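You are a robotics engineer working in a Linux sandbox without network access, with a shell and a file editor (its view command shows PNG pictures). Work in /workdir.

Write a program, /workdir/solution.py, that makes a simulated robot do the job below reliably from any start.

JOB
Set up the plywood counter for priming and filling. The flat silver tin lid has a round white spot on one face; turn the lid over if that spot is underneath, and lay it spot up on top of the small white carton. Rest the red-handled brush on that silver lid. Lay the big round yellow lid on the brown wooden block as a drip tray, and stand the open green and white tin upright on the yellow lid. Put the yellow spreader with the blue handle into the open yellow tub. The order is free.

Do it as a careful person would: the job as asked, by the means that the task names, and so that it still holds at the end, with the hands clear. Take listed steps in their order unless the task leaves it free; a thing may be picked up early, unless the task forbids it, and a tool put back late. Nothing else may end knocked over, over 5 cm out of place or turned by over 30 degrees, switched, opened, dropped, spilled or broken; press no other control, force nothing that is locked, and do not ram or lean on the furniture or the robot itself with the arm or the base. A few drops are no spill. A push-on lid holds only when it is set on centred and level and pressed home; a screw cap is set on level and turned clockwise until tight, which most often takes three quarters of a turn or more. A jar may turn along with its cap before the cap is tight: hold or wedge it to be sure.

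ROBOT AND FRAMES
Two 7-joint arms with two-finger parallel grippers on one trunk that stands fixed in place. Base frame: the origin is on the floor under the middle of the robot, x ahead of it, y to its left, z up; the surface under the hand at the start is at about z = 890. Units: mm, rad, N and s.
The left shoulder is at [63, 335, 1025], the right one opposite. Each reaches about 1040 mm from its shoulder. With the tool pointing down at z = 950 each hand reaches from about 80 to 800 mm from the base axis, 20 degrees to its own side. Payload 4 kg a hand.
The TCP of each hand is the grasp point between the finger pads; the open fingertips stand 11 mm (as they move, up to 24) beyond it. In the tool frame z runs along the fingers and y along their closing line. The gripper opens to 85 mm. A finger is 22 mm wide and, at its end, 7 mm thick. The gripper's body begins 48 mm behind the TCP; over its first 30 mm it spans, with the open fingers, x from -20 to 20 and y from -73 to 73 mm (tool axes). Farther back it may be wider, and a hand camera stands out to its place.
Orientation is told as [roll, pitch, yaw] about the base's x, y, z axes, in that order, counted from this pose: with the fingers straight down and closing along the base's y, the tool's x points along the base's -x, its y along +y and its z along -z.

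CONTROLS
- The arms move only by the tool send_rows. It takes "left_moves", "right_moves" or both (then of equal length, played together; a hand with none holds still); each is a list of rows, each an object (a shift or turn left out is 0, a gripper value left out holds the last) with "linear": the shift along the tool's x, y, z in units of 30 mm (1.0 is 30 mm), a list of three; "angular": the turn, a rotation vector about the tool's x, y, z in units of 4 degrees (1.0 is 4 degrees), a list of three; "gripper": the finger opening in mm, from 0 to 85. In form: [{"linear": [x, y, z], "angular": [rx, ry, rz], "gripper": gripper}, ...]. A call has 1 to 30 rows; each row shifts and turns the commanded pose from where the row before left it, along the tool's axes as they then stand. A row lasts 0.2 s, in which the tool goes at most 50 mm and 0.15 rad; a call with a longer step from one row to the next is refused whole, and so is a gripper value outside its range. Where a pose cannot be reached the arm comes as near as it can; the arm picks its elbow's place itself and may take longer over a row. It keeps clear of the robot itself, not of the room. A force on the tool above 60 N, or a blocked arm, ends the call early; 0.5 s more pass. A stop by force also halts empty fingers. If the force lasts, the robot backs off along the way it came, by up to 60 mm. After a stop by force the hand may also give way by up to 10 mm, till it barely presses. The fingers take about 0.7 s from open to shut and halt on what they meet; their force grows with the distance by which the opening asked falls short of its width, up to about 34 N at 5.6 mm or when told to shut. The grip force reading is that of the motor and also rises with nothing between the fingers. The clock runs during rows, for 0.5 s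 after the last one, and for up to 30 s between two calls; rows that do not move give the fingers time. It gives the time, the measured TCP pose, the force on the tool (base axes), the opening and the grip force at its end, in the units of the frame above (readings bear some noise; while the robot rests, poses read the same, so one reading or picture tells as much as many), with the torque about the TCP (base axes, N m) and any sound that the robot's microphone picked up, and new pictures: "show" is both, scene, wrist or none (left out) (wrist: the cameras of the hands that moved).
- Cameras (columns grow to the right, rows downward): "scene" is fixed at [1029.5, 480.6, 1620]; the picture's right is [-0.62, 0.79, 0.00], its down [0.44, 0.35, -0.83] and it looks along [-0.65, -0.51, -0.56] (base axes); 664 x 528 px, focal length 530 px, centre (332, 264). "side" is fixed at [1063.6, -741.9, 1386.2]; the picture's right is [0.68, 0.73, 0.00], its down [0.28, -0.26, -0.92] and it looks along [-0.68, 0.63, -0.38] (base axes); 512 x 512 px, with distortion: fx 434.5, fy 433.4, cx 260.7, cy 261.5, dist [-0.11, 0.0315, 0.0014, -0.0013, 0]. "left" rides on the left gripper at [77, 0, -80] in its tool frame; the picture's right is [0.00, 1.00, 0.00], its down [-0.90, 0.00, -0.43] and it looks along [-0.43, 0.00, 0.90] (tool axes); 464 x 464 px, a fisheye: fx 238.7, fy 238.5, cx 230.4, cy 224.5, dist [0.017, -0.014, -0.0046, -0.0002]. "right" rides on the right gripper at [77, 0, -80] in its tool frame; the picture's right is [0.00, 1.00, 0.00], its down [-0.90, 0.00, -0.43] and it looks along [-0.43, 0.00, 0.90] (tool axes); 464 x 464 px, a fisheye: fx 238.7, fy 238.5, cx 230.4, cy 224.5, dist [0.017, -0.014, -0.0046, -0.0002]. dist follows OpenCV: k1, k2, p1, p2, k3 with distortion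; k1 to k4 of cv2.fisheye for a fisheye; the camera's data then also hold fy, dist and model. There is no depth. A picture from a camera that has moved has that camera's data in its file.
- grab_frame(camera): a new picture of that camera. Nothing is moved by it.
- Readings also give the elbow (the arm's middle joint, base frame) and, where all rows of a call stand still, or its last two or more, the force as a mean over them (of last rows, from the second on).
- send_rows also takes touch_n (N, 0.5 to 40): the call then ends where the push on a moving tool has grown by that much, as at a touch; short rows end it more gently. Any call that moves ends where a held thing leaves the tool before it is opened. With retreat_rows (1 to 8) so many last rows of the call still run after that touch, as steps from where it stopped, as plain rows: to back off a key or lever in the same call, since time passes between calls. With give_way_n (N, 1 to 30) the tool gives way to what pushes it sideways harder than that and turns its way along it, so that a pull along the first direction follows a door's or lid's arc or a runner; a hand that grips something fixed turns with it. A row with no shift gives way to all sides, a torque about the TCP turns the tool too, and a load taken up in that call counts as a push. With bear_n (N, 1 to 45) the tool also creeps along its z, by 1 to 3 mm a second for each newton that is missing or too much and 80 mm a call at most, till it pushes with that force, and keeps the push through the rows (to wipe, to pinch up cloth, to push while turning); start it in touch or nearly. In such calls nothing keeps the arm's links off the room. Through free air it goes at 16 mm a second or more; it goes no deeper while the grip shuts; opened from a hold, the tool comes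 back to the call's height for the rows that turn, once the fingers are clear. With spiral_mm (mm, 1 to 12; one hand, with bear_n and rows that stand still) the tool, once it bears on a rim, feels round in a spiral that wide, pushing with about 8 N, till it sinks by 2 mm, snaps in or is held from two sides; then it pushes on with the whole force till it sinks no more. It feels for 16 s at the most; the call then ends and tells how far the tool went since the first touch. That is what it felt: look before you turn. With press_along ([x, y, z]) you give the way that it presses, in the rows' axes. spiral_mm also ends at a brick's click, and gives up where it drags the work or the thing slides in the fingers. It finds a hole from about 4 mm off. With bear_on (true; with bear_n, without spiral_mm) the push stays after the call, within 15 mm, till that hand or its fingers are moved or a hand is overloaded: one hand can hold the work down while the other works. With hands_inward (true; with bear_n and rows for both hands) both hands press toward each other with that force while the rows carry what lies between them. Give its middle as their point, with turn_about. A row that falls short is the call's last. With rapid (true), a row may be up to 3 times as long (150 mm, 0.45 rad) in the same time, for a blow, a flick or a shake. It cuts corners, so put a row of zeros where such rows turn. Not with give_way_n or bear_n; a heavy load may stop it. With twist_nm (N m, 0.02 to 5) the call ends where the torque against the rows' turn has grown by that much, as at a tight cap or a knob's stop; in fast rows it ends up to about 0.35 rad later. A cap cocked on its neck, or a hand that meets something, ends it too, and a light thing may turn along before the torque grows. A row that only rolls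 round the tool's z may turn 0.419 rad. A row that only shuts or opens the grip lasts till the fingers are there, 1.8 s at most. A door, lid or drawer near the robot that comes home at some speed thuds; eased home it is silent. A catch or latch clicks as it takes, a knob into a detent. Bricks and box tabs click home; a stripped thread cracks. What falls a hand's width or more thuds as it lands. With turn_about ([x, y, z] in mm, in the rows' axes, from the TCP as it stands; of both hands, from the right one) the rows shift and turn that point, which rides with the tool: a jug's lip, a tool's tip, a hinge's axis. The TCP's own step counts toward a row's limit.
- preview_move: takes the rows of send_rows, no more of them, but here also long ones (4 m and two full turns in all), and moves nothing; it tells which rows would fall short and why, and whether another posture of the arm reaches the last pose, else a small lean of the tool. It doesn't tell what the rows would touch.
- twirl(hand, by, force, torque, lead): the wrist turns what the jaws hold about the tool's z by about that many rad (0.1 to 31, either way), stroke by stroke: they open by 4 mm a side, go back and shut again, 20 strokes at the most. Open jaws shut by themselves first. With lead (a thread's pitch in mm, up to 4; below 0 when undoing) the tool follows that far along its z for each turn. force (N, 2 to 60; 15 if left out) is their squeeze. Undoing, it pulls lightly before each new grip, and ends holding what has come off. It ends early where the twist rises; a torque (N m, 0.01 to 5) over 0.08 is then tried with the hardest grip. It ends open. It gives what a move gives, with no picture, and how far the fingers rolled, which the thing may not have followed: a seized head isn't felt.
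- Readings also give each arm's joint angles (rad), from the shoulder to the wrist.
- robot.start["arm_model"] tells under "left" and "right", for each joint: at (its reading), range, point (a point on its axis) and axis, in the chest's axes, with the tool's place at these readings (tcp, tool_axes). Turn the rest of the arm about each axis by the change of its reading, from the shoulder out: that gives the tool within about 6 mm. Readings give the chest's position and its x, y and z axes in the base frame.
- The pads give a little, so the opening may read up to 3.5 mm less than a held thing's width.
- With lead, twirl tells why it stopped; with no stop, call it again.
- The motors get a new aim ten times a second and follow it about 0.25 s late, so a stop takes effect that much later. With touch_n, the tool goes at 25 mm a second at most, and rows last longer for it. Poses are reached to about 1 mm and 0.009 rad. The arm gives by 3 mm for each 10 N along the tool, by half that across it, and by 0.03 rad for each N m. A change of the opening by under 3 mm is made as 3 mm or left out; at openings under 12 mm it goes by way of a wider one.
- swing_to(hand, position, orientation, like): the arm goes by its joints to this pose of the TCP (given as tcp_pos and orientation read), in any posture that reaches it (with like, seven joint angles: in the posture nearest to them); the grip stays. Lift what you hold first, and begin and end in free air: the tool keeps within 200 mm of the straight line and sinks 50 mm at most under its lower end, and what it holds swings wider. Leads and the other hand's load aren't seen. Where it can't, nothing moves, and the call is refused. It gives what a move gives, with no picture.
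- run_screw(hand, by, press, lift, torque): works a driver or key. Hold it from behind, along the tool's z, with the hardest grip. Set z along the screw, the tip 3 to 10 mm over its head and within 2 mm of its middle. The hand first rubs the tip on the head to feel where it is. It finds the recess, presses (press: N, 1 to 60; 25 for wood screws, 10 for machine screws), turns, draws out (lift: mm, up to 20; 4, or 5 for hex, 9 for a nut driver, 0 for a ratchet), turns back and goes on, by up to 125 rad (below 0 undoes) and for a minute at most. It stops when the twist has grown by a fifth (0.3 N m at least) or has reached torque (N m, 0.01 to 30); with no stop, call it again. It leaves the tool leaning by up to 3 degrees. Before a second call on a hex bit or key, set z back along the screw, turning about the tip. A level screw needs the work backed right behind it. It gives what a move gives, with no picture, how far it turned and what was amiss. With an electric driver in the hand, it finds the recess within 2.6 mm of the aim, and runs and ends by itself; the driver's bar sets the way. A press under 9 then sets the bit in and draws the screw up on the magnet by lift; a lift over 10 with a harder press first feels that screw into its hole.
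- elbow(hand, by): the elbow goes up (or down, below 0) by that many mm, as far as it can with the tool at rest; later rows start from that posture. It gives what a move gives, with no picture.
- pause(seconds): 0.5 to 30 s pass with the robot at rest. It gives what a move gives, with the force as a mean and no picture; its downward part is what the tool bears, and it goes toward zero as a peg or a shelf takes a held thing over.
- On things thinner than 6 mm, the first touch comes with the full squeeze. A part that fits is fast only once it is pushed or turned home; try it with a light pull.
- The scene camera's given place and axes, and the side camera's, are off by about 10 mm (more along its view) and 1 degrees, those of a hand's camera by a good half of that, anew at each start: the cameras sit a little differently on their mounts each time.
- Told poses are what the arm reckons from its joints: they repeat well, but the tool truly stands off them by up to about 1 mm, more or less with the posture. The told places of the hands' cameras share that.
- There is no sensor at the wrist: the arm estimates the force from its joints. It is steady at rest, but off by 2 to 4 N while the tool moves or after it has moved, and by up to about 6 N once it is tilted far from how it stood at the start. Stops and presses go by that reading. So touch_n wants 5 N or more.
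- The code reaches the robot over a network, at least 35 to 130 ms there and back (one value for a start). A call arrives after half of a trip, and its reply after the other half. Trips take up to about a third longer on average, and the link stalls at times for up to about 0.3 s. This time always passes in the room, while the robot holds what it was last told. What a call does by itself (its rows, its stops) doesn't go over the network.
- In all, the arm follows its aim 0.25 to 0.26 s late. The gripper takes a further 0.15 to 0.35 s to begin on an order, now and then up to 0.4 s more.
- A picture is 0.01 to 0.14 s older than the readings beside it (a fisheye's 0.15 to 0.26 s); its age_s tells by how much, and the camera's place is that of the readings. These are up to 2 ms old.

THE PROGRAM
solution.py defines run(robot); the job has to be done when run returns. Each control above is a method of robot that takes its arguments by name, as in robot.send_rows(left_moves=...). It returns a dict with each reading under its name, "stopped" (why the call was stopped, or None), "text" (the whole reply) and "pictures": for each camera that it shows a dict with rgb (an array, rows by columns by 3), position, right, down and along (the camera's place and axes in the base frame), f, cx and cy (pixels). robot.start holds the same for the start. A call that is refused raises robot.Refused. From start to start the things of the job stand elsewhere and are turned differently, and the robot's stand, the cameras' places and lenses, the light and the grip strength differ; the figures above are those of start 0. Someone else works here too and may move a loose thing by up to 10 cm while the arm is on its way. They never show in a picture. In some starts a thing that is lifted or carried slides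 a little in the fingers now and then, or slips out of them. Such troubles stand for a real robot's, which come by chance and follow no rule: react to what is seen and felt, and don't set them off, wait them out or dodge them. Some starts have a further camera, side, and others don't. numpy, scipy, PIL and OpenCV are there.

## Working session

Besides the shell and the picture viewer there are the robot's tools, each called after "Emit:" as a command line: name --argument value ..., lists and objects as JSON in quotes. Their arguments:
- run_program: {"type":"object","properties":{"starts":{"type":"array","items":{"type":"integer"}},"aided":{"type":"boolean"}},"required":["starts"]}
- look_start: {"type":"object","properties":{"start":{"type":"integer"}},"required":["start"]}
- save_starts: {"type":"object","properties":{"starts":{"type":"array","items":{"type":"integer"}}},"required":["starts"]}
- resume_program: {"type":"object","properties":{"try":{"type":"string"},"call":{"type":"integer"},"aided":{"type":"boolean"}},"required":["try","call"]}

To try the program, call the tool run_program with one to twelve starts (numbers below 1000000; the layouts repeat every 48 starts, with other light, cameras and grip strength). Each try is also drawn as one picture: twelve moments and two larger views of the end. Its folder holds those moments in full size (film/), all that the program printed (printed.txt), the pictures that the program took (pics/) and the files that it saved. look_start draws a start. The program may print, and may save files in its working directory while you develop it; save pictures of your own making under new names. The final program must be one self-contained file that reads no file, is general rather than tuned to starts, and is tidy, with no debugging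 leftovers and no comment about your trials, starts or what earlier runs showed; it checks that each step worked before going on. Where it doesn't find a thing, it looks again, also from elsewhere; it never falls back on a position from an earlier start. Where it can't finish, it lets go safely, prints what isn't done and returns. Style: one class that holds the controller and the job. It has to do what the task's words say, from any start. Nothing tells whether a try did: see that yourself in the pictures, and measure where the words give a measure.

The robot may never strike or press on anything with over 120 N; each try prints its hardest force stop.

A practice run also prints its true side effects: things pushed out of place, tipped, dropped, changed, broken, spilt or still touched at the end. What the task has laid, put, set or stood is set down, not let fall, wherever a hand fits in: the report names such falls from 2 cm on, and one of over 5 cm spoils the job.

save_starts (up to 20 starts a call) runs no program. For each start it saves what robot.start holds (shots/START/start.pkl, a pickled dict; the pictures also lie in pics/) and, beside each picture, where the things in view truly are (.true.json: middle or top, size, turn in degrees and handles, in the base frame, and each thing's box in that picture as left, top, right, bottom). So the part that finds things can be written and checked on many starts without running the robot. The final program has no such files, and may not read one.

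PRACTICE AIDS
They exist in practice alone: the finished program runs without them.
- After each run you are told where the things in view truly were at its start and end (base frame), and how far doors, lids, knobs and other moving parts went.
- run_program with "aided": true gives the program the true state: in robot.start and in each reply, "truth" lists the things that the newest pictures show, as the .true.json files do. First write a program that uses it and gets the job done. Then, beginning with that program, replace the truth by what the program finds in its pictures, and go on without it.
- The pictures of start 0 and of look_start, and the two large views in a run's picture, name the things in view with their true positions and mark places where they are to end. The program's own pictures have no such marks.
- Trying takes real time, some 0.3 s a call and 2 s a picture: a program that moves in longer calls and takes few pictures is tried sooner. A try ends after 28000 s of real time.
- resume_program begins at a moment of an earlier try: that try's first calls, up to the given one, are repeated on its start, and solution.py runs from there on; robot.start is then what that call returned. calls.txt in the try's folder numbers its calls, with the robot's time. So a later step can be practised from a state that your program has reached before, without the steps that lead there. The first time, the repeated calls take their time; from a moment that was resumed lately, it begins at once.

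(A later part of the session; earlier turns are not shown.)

```bash
cd /workdir && ls && wc -l src/*.py && cat src/head.py
```

```text
__pycache__
base.py
cam.py
exp.py
kin.py
mont.py
pics
runs
shots
solution.py
src
start0
t1.py
t2.py
tile.py
tools_common.py
v
  116 src/head.py
   67 src/job_test.py
  456 src/motion.py
  639 total
"""Sets up the counter for priming and filling.

The hand cameras find the things. Both lids are too wide for the jaws, so each is slid
over an edge of the counter and taken by its faces. The tin is carried by its wall, the
brush and the spreader by their handles. Every step is looked at again before the next.
Units are mm, N and, for headings, dips and rolls, degrees. A pose is a 4 x 4 matrix.
"""
from types import SimpleNamespace

import cv2
import numpy as np
from scipy import ndimage, sparse
from scipy.optimize import least_squares
from scipy.sparse.csgraph import dijkstra
from scipy.spatial.transform import Rotation

HANDS = ("left", "right")
TOP = 890.0
UP = np.array([0.0, 0.0, 1.0])
TOOL_AT_ZERO = np.diag([-1.0, 1.0, -1.0])
WRIST = 309.0

# Half length, half width and height. A thing's pose is at the middle of its underside.
SIZE = {
    "silver lid": (56.0, 56.0, 9.0),
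    "yellow lid": (97.0, 97.0, 21.0),
    "tin": (52.0, 52.0, 70.0),
    "tub": (91.0, 91.0, 178.0),
    "carton": (47.5, 47.5, 110.0),
    "block": (100.0, 80.0, 27.0),
    "brush": (102.5, 19.0, 14.0),
    "spreader": (82.5, 32.0, 16.0),
}
ROUND = ("silver lid", "yellow lid", "tin", "tub")
LIDS = ("silver lid", "yellow lid")
GOAL = {"yellow lid": "block", "tin": "yellow lid", "spreader": "tub",
        "silver lid": "carton", "brush": "silver lid"}


class CounterJob:
    """The controller of both arms and the job that they do."""

    def __init__(self, robot):
        self.robot = robot
        self.now = robot.start
        self.random = np.random.default_rng(0)
        self.arms = {hand: self.read_arm(hand) for hand in HANDS}
        self.held = {hand: None for hand in HANDS}
        self.things = {}
        self.clutter = []
        self.counter = None

    # ---------------------------------------------------------------- geometry

    @staticmethod
    def towards(heading):
        angle = np.radians(heading)
        return np.stack([np.cos(angle), np.sin(angle), np.zeros_like(angle)], -1)

    @staticmethod
    def bearing(vector):
        return float(np.degrees(np.arctan2(vector[1], vector[0])))

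    @staticmethod
    def pose(position, axes=np.eye(3)):
        result = np.eye(4)
        result[:3, :3], result[:3, 3] = axes, position
        return result

    @staticmethod
    def turn(axis, degrees):
        cos, sin = np.cos(np.radians(degrees)), np.sin(np.radians(degrees))
        first, second = {"x": (1, 2), "y": (2, 0), "z": (0, 1)}[axis]
        result = np.eye(3)
        result[first, first] = result[second, second] = cos
        result[first, second], result[second, first] = -sin, sin
        return result

    def flat(self, position, heading=0.0):
        return self.pose(position, self.turn("z", heading))

    def aim(self, heading, dip, roll):
        """Tool axes. The camera is below the tool at roll 0 and above it at roll 180."""
        return self.turn("z", heading) @ self.turn("y", 90 + dip) @ self.turn("z", roll)

    def shifted(self, pose, shift):
        return self.pose(pose[:3, 3] + shift, pose[:3, :3])

    @staticmethod
    def apply(pose, points):
        return points @ np.swapaxes(pose[..., :3, :3], -1, -2) + pose[..., None, :3, 3]

    @staticmethod
    def between(first, last, shares):
        """Poses on the straight way from first to last; the shares run along axis -3."""
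        shares = np.asarray(shares)[:, None]
        delta = np.swapaxes(first[..., :3, :3], -1, -2) @ last[..., :3, :3]
        spin = Rotation.from_matrix(delta.reshape(-1, 3, 3)).as_rotvec()[:, None] * shares
        result = np.repeat(first[..., None, :, :], len(shares), -3)
        result[..., :3, :3] @= Rotation.from_rotvec(spin.reshape(-1, 3)).as_matrix().reshape(
            result[..., :3, :3].shape)
        result[..., :3, 3] += shares * (last - first)[..., None, :3, 3]
        return result

    def ring(self, radius, height, count):
        return radius * self.towards(np.arange(count) * 360.0 / count) + height * UP

    def at(self, name):
        return self.things[name][:3, 3]

    def heading(self, name):
        return self.bearing(self.things[name][:3, 0])

    def top_of(self, name):
        return self.at(name) + SIZE[name][2] * self.things[name][:3, 2]
```

```bash
cd /workdir && cat src/motion.py
```

```text
    # -------------------------------------------------------------- kinematics

    def read_arm(self, hand):
        model = self.now["arm_model"][hand]
        chest = self.pose(self.now["chest position"], np.array(self.now["chest axes"]).T)
        points = self.apply(chest, np.array(model["point"] + [model["tcp"]]))
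        axes = np.array(model["axis"]) @ chest[:3, :3].T
        axes /= np.linalg.norm(axes, axis=1, keepdims=True)
        cross = np.array([np.cross(np.eye(3), axis) for axis in axes])
        tool = Rotation.from_matrix(chest[:3, :3] @ np.array(model["tool_axes"]).T).as_matrix()
        low, high = np.array(model["range"]).T
        return SimpleNamespace(at=np.array(model["at"]), low=low, high=high, points=points,
                               axes=axes, cross=cross, cross2=cross @ cross, tool=tool)

    def forward(self, hand, joints):
        """Tool poses, joint points and joint axes for a batch of postures."""
        arm = self.arms[hand]
        change = (np.atleast_2d(joints) - arm.at)[..., None, None]
        turns = np.eye(3) + np.sin(change) * arm.cross + (1 - np.cos(change)) * arm.cross2
        frame = np.tile(np.eye(3), (len(change), 1, 1))
        points, axes = [np.tile(arm.points[0], (len(change), 1))], []
        for joint, link in enumerate(np.diff(arm.points, axis=0)):
            axes.append(frame @ arm.axes[joint])
            frame = frame @ turns[:, joint]
            points.append(points[-1] + frame @ link)
        tools = np.tile(np.eye(4), (len(change), 1, 1))
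        tools[:, :3, :3], tools[:, :3, 3] = frame @ arm.tool, points[-1]
        return tools, np.stack(points[:-1], 1), np.stack(axes, 1)

    def inverse(self, hand, targets, joints, rounds=5):
        """The postures near the given ones that reach the targets, and which of them do."""
        arm = self.arms[hand]
        for _ in range(rounds):
            tools, points, axes = self.forward(hand, joints)
            delta = targets[:, :3, :3] @ np.swapaxes(tools[:, :3, :3], 1, 2)
            error = np.hstack([(targets - tools)[:, :3, 3] / 300,
                               Rotation.from_matrix(delta).as_rotvec()])
            lever = np.cross(axes, tools[:, None, :3, 3] - points) / 300
            columns = np.concatenate([lever, axes], 2)
            square = np.swapaxes(columns, 1, 2) @ columns + 0.002 * np.eye(6)
            step = (columns @ np.linalg.solve(square, error[..., None]))[..., 0]
            step *= np.minimum(1, 0.6 / (np.abs(step).max(1, keepdims=True) + 1e-9))
            joints = np.clip(joints + step, arm.low + 0.08, arm.high - 0.08)
        return joints, np.linalg.norm(error, axis=1) < 0.006

    def all_postures(self, hand, targets):
        """Rough postures for each target: the elbow all round, shoulder and wrist both ways."""
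        tool, points, axes = (part[0] for part in self.forward(hand, np.zeros(7)))
        straight = np.column_stack([np.cross(axes[3], UP), axes[3], UP])
        signs = np.sign([axis @ straight[:, 2 - n % 2] for n, axis in enumerate(axes)])
        upper, fore = np.linalg.norm(points[[3, 5]] - points[[1, 3]], axis=1)
        line = targets[:, :3, 3] - WRIST * targets[:, :3, 2] - points[1]
        length = np.linalg.norm(line, axis=1)[:, None, None]
        line = line[:, None] / length
        level = np.cross(UP, line) / np.linalg.norm(line[..., :2], axis=-1, keepdims=True)
        swivel = self.towards(np.arange(-135, 136, 9.0))
        hinge = swivel[:, :1] * level + swivel[:, 1:2] * np.cross(line, level)
        lift = np.arccos(np.clip((upper ** 2 + length ** 2 - fore ** 2) / (2 * upper * length), -1, 1))
        limb = np.cos(lift) * line + np.sin(lift) * np.cross(line, hinge)
        lower = (length * line - upper * limb) / fore
        frames = [np.stack([np.cross(hinge, z), hinge, z], -1) for z in (limb, lower)]
        bend = np.arccos(np.clip((limb * lower).sum(-1, keepdims=True), -1, 1))
        hand_frame = targets[:, None, :3, :3] @ tool[:3, :3].T @ straight

        def both_ways(axes):
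            angles = np.stack([np.arctan2(axes[..., 1, 2], axes[..., 0, 2]),
                               np.arccos(np.clip(axes[..., 2, 2], -1, 1)),
                               np.arctan2(axes[..., 2, 1], -axes[..., 2, 0])], -1)
            return angles, angles * (1, -1, 1) - np.copysign((np.pi, 0, np.pi), angles)

        return signs * np.concatenate(
            [np.concatenate([shoulder, bend, wrist], -1)
             for shoulder in both_ways(straight.T @ frames[0])
             for wrist in both_ways(np.swapaxes(frames[1], -1, -2) @ hand_frame)], 1)

    def joints(self, hand):
        return np.array(self.now[hand + "_joint angles"])

    def width(self, hand):
        return self.now[hand + "_width"]

    def tool(self, hand):
        axes = Rotation.from_euler("xyz", self.now[hand + "_orientation"]).as_matrix()
        return self.pose(self.now[hand + "_tcp_pos"], axes @ TOOL_AT_ZERO)

    @staticmethod
    def other(hand):
        return HANDS[1 - HANDS.index(hand)]

    # --------------------------------------------------------------- clearance

    @staticmethod
    def tip(width):
        """How far the fingertips stand beyond the TCP at this opening."""
        return np.sqrt(57 ** 2 - (width / 2 - 7) ** 2) - 33.4

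    def on_corner(self, point, axes, width):
        """The tool pose that puts the lowest part of the fingertips on this point."""
        across = np.clip(-6 * axes[2, :2], -1, 1) * [11, width / 2 + 7]
        return self.pose(point - axes @ [*across, self.tip(width)], axes)

    def hand_balls(self, width):
        """Balls (x, y, z, radius) in the tool frame that fill the hand and its cameras."""
        half, tip = width / 2, self.tip(width)
        link = np.array([7, half + 18, tip - 50, 11])
        knuckle = np.array([7, 52 + 0.09 * width, -68 - 0.2 * width, 11])
        quarter = [(7.5, half + 3.5, tip - 3.5, 3.5), link, (link + knuckle) / 2, knuckle,
                   *[(4.5, half + 6.5, tip - back, 6.5) for back in (12, 24, 35)]]
        balls = [np.multiply(ball, (x, y, 1, 1))
                 for ball in quarter for x in (1, -1) for y in (1, -1)]
        balls += [(0, y, z, 20) for y in (-22, 22) for z in (-68, -90)]
        balls += [(0, 0, -118, 38), (0, 0, -150, 39), (0, 0, -190, 42), (0, 0, -230, 43),
                  (0, 0, -270, 50), (0, 0, -WRIST, 55), (-45, 0, -92, 16), (-45, 0, -113, 16),
                  (78, 0, -100, 24), (55, -25, -163, 26), (55, 25, -163, 26)]
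        return np.array(balls, float)

    def thing_balls(self, name):
        length, breadth, height = SIZE[name]
        if name == "tin":
            radius = 12.0
            points = np.vstack([self.ring(length - radius, z, 10) for z in (12, 35, 58)])
        elif name in LIDS:
            radius = height / 2
            points = np.vstack([self.ring(share * (length - radius), radius, count)
                                for share, count in ((1, 24), (0.55, 10), (0, 1))])
        else:
            radius = height / 2
            points = [(x, 0, radius) for x in np.linspace(-1, 1, 11) * (length - radius)]
            points += [(length - radius, y * (breadth - radius), radius) for y in (-1, 1)]
        return np.column_stack([points, np.full(len(points), radius)])

    def load_balls(self, width, load):
        """The balls of the hand, followed by those of what it holds."""
        if load is None:
            return self.hand_balls(width)
        balls = self.thing_balls(load.name)
        balls[:, :3] = self.apply(load.hold, balls[:, :3])
        return np.vstack([self.hand_balls(width), balls])

    @staticmethod
    def link_balls(points):
        shares = np.array([0.25, 0.5, 0.75, 1.0])[:, None]
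        upper = points[:, 1:2] + shares * (points[:, 3:4] - points[:, 1:2])
        fore = points[:, 3:4] + shares * (points[:, 5:6] - points[:, 3:4])
        return np.concatenate([upper, fore], 1), np.array([52, 50, 55, 66, 52, 46, 50, 55.0])

    def arm_balls(self, hand):
        """Where the whole arm is now, in the base frame."""
        links, radii = self.link_balls(self.forward(hand, self.joints(hand))[1])
        balls = self.load_balls(self.width(hand), self.held[hand])
        balls[:, :3] = self.apply(self.tool(hand), balls[:, :3])
        return np.vstack([np.column_stack([links[0], radii]), balls])

    def solid(self, pose, size, circle=None):
        """A box, or with circle a disc or a tube of that middle radius, standing on the pose."""
        middle = self.shifted(pose, pose[:3, 2] * size[2] / 2)
        return np.linalg.inv(middle), np.array([size[0], size[1], size[2] / 2]), circle

    def thing_solid(self, name):
        length, breadth, height = SIZE[name]
        if name == "tub":
            return self.solid(self.things[name], (5, 5, height), length - 4)
        return self.solid(self.things[name], SIZE[name], 0 if name in ROUND else None)

    def solids(self, skip=()):
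        """The counter, the worktop and wall on its right, and all that stands on it."""
        gone = {load.name for load in self.held.values() if load} | set(skip)
        result = [self.thing_solid(name) for name in self.things if name not in gone]
        if self.counter is None:
            return result + [self.solid(self.flat((1170, 0, 0)), (1000, 900, TOP + 200))]
        frame, span = self.counter.frame, self.counter.span
        if "counter" not in gone:
            result.append(self.solid(frame @ self.flat((1000, -1000, -900)), (1000, 1000, 900)))
        for start, height in ((span, 45), (span + 170, 250), (span + 330, 2000)):
            side = frame @ self.flat((0, -start - 1000, -900))
            result.append(self.solid(side, (3000, 1000, 900 + height)))
        return result + self.clutter

    def body_solids(self):
        """The robot's plate, mast, head and arm feet, and a fence that no arm crosses behind."""
        feet = [self.solid(self.flat((*arm.points[0, :2], 700)), (50, 50, 380), 0)
                for arm in self.arms.values()]
        return [self.solid(self.flat((32, 0, 0)), (135, 465, 745)),
                self.solid(self.flat((-60, 0, 700)), (42, 42, 800), 0),
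                self.solid(self.flat((-560, 0, 0)), (500, 5, 2000)),
                self.solid(self.flat((-30, 0, 1460)), (100, 130, 160))] + feet

    def distance(self, points, solids):
        """From each point to the nearest solid; below zero inside one."""
        result = np.full(points.shape[:-1], 1e4)
        for inward, half, circle in solids:
            local = np.abs(points @ inward[:3, :3].T + inward[:3, 3])
            if circle is not None:
                local[..., 0] = np.abs(np.hypot(local[..., 0], local[..., 1]) - circle)
                local[..., 1] = 0
            local -= half
            outside = np.sqrt((np.maximum(local, 0) ** 2).sum(-1))
            result = np.minimum(result, outside + np.minimum(local.max(-1), 0))
        return result

    def inside(self, points):
        """How far the points lie within the counter's near and left edges."""
        local = (points - self.counter.frame[:3, 3]) @ self.counter.frame[:3, :3]
        return np.minimum(local[..., 0], -local[..., 1])

    def hand_gap(self, tools, balls, solids):
        points = self.apply(tools, balls[:, :3])
        return (self.distance(points, solids) - balls[:, 3]).min(-1)

    def arm_gap(self, hand, joints, balls, solids):
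        """The room left between the arm's links and the solids, and all of it and the robot."""
        tools, points, _ = self.forward(hand, joints)
        links, radii = self.link_balls(points)
        coarse = np.vstack([[(0, 0, -10, 42), (0, 45, -60, 36), (0, -45, -60, 36)],
                            balls[balls[:, 3] > 21], balls[len(self.hand_balls(0)):][::2]])
        ends = self.apply(tools, coarse[:, :3])
        every = np.concatenate([links[:, 2:], ends], 1)
        sizes = np.concatenate([radii[2:], coarse[:, 3]])
        others = self.arm_balls(self.other(hand))
        others = others[(others[:, 3] > 10) | (np.arange(len(others)) % 4 == 0)]
        apart = np.sqrt(np.maximum(
            (every ** 2).sum(-1)[..., None] + (others[:, :3] ** 2).sum(-1)
            - 2 * every @ others[:, :3].T, 0))
        own = np.linalg.norm(ends[:, :, None] - links[:, None, :4], axis=-1)
        return np.min([(self.distance(links[:, 1:7], solids) - radii[1:7]).min(1) - 10,
                       (self.distance(every, self.body_solids()) - sizes).min(1),
                       (apart - sizes[:, None] - others[:, 3]).min((1, 2)) - 25,
                       (own - coarse[:, 3, None] - radii[:4]).min((1, 2))], 0)

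    # ---------------------------------------------------------------- planning

    def choose(self, hand, options, width, skip=(), load=None, need=3.0):
        """The best of (cost, poses) options that the arm can follow, with its first posture."""
        if not options:
            return None
        keys = np.array([poses for _, poses in options])
        legs = [self.between(keys[:, n], keys[:, n + 1], (1 / 3, 2 / 3, 1))
                for n in range(keys.shape[1] - 1)]
        paths = np.concatenate([keys[:, :1]] + legs, 1)
        wrists = paths[..., :3, 3] - WRIST * paths[..., :3, 2]
        reach = np.linalg.norm(wrists - self.arms[hand].points[1], axis=-1)
        usable = np.flatnonzero((reach.min(1) > 265) & (reach.max(1) < 723))
        balls, solids = self.load_balls(width, load), self.solids(skip)
        gaps = self.hand_gap(paths[usable], balls, solids).min(1)
        costs = np.array([options[n][0] for n in usable]) + np.clip(need + 20 - gaps, 0, 20) / 10
        costs += np.clip(reach.max(1)[usable] - 690, 0, None) / 30
        order = [n for n in np.argsort(costs) if gaps[n] > need]
        best = None
        for start in range(0, min(len(order), 120), 15):
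            batch = order[start:start + 15]
            if best and best.cost < costs[batch[0]] + 1.0:
                break
            postures, strain = self.postures(hand, paths[usable[batch]], balls)
            total = strain + costs[batch]
            winner = int(np.argmin(total))
            if np.isfinite(total[winner]) and (best is None or total[winner] < best.cost):
                index = usable[batch[winner]]
                best = SimpleNamespace(hand=hand, cost=total[winner], joints=postures[winner],
                                       poses=list(keys[index]), index=index)
        return best

    def strain(self, hand, joints, balls, solids):
        """How awkward each posture is; endless where it is at a stop or touches something."""
        arm = self.arms[hand]
        slack = np.minimum(joints - arm.low, arm.high - joints).min(1)
        result, free = np.full(len(joints), np.inf), slack > 0.13
        if free.any():
            gap = self.arm_gap(hand, joints[free], balls, solids)
            result[free] = np.where(gap > 15, np.clip(60 - gap, 0, None) / 25, np.inf)
        return result + 6 * np.clip(0.5 - slack, 0, None)

    def postures(self, hand, paths, balls, tries=8):
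        """For each path the posture to begin it in, and how awkward the arm gets on it."""
        present, solids = self.joints(hand), self.solids()
        rough = [self.all_postures(hand, paths[:, step]) for step in (0, paths.shape[1] // 2)]
        rating = np.max([self.strain(hand, joints.reshape(-1, 7), balls, solids)
                         for joints in rough], 0).reshape(len(paths), -1)
        rating = np.minimum(rating, 50) + 0.3 * np.linalg.norm(rough[0] - present, axis=2)
        rating += 0.5 * self.random.random(rating.shape)
        seeds = np.take_along_axis(rough[0], np.argsort(rating)[:, :tries, None], 1)
        seeds[:, -1] = present
        paths = np.repeat(paths, tries, 0)
        first, valid = self.inverse(hand, paths[:, 0], seeds.reshape(-1, 7), 10)
        worst, joints = np.where(valid, 0, np.inf), first.copy()
        for step in range(paths.shape[1]):
            alive = np.flatnonzero(np.isfinite(worst))
            if len(alive):
                joints[alive], valid = self.inverse(hand, paths[alive, step], joints[alive])
                strain = self.strain(hand, joints[alive], balls, solids)
                worst[alive] = np.maximum(worst[alive], np.where(valid, strain, np.inf))
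        worst = (worst + 0.3 * np.linalg.norm(first - present, axis=1)).reshape(-1, tries)
        pick = np.arange(len(worst)), worst.argmin(1)
        return first.reshape(-1, tries, 7)[pick], worst[pick]

    def route(self, hand, goal, level):
        """A clear way in joint space, as a list of legs. With level, the load doesn't tilt."""
        arm, start, load = self.arms[hand], self.joints(hand), self.held[hand]
        balls, solids = self.load_balls(self.width(hand), load), self.solids()
        upward = self.forward(hand, start)[0][0, 2, :3]

        def room(joints):
            tools = self.forward(hand, joints)[0]
            gaps = [self.hand_gap(tools, balls, solids), self.arm_gap(hand, joints, balls, solids)]
            if load:
                middle = (tools @ load.hold)[:, :3, 3]
                gaps += [self.inside(middle), TOP + 340 - middle[:, 2]]
            return np.min(gaps, 0)

        ends = np.array([start, goal])
        spare = room(ends) - 2

        def leg(first, last):
            """The postures from first towards last as far as they are clear, and if all are."""
            count = int(np.abs(last - first).max() / 0.05) + 2
            joints, valid = np.linspace(first, last, count), np.ones(count, bool)
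            if level:
                tools = self.forward(hand, joints)[0]
                tilted = tools[:, :3, :3] @ upward
                spin = np.cross(tilted, UP)
                spin *= (np.arccos(np.clip(tilted[:, 2], -1, 1))
                         / (np.linalg.norm(spin, axis=1) + 1e-9))[:, None]
                tools[:, :3, :3] = Rotation.from_rotvec(spin).as_matrix() @ tools[:, :3, :3]
                joints, valid = self.inverse(hand, tools, joints)
                valid[1:] &= np.abs(np.diff(joints, axis=0)).max(1) < 0.15
            away = np.abs(joints[:, None] - ends).max(2)
            valid &= room(joints) > np.minimum((spare + 40 * away).min(1), 35)
            valid[0] = True
            return (joints, True) if valid.all() else (joints[:np.argmin(valid)], False)

        legs = self.connect(start, goal, leg, arm.low + 0.15, arm.high - 0.15)
        if legs is None:
            return None
        for _ in range(50 if len(legs) > 1 else 0):
            points = [(n, k) for n, part in enumerate(legs) for k in range(len(part))]
            (a, i), (b, k) = (points[n] for n in np.sort(self.random.choice(len(points), 2)))
            if a < b:
                cut, clear = leg(legs[a][i], legs[b][k])
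                if clear:
                    legs[a:b + 1] = [part for part in (legs[a][:i + 1], cut, legs[b][k:])
                                     if len(part) > 1]
        return legs

    def connect(self, start, goal, leg, low, high):
        """Grows a tree of legs from each end until the two meet."""
        direct, clear = leg(start, goal)
        if clear:
            return [direct]
        trees = [[(start, None, None)], [(goal, None, None)]]

        def grow(tree, target):
            nearest = int(np.argmin([np.abs(node[0] - target).sum() for node in tree]))
            part, whole = leg(tree[nearest][0], target)
            if len(part) > 2 or whole:
                tree.append((part[-1], nearest, part))
                return True, whole
            return False, False

        def branch(tree):
            node, parts = tree[-1], []
            while node[1] is not None:
                parts.append(node[2])
                node = tree[node[1]]
            return parts

        for count in range(1500):
            ours, theirs = trees[count % 2], trees[1 - count % 2]
            centre = start + self.random.random() * (goal - start)
            if count % 4 > 1:
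                centre = ours[self.random.integers(len(ours))][0]
            target = np.clip(centre + self.random.normal(0, min(1.2, 0.3 + count / 200), 7),
                             low, high)
            if grow(ours, target)[0] and grow(theirs, ours[-1][0])[1]:
                return branch(trees[0])[::-1] + [part[::-1] for part in branch(trees[1])]
        return None

    # ------------------------------------------------------------------ moving

    def command(self, control, **arguments):
        """Calls a control of the robot and keeps its readings. False if stopped or refused."""
        try:
            reply = getattr(self.robot, control)(**arguments)
        except self.robot.Refused:
            return False
        self.now = {**self.now, **reply}
        return not reply["stopped"]

    def swing(self, hand, joints):
        tool = self.forward(hand, joints)[0][0]
        axes = tool[:3, :3] @ TOOL_AT_ZERO
        yaw = np.arctan2(axes[1, 0], axes[0, 0])
        rest = self.turn("z", -np.degrees(yaw)) @ axes
        angles = [np.arctan2(-rest[1, 2], rest[1, 1]), np.arctan2(-rest[2, 0], rest[0, 0]), yaw]
        return self.command("swing_to", hand=hand, position=tool[:3, 3].tolist(),
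                            orientation=np.array(angles).tolist(), like=joints.tolist())

    def waypoints(self, hand, leg):
        """As few postures of a leg as keep the swings between them on it."""
        result, first = [], 0
        places = self.forward(hand, leg)[0][:, :3, 3]
        while first < len(leg) - 1:
            last = first + 1
            while last + 1 < len(leg):
                part = slice(first, last + 2)
                count = last + 2 - first
                bent = np.abs(leg[part] - np.linspace(leg[first], leg[last + 1], count)).max()
                bow = places[part] - np.linspace(places[first], places[last + 1], count)
                if bent > 0.025 or np.abs(bow).max() > 40:
                    break
                last += 1
            result.append(leg[last])
            first = last
        return result

    def travel(self, plan, level=False):
        """Takes the arm through free air to where a plan begins."""
        hand = plan.hand
        for _ in range(3):
            if np.abs(self.joints(hand) - plan.joints).max() < 0.06:
                return self.move(hand, plan.poses[:1])
            legs = self.route(hand, plan.joints, level)
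            if legs is None:
                return False
            if all(self.swing(hand, joints) and self.still_holds(hand)
                   for leg in legs for joints in self.waypoints(hand, leg)):
                return self.move(hand, plan.poses[:1]) if self.miss(hand, plan.poses[0]) > 8 else True
            if not self.still_holds(hand):
                return False
        return False

    def miss(self, hand, pose):
        return np.linalg.norm(self.tool(hand)[:3, 3] - pose[:3, 3])

    def move(self, hand, poses, step=25.0, opening=None, **manner):
        """Moves the tool in straight lines through the poses. False if it didn't get there."""
        rows, last = [], self.tool(hand)
        for pose in poses:
            angle = Rotation.from_matrix(last[:3, :3].T @ pose[:3, :3]).magnitude()
            count = int(max(np.linalg.norm(pose[:3, 3] - last[:3, 3]), 300 * angle) / step) + 1
            for following in self.between(last, pose, np.arange(1, count + 1) / count):
                delta = np.linalg.inv(last) @ following
                spin = Rotation.from_matrix(delta[:3, :3]).as_rotvec(degrees=True)
                rows.append({"linear": (delta[:3, 3] / 30).tolist(), "angular": (spin / 4).tolist()})
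                last = following
        if opening is not None:
            rows[0]["gripper"] = opening
        return all(self.command("send_rows", **{hand + "_moves": rows[n:n + 30]}, **manner)
                   for n in range(0, len(rows), 30)) and self.miss(hand, last) < 10

    def jaws(self, hand, opening):
        if opening == 0 or abs(self.width(hand) - opening) > 3:
            self.command("send_rows", **{hand + "_moves": [{"gripper": float(opening)}]})

    def still_holds(self, hand):
        load = self.held[hand]
        return load is None or self.width(hand) > 0.5 * load.width
```

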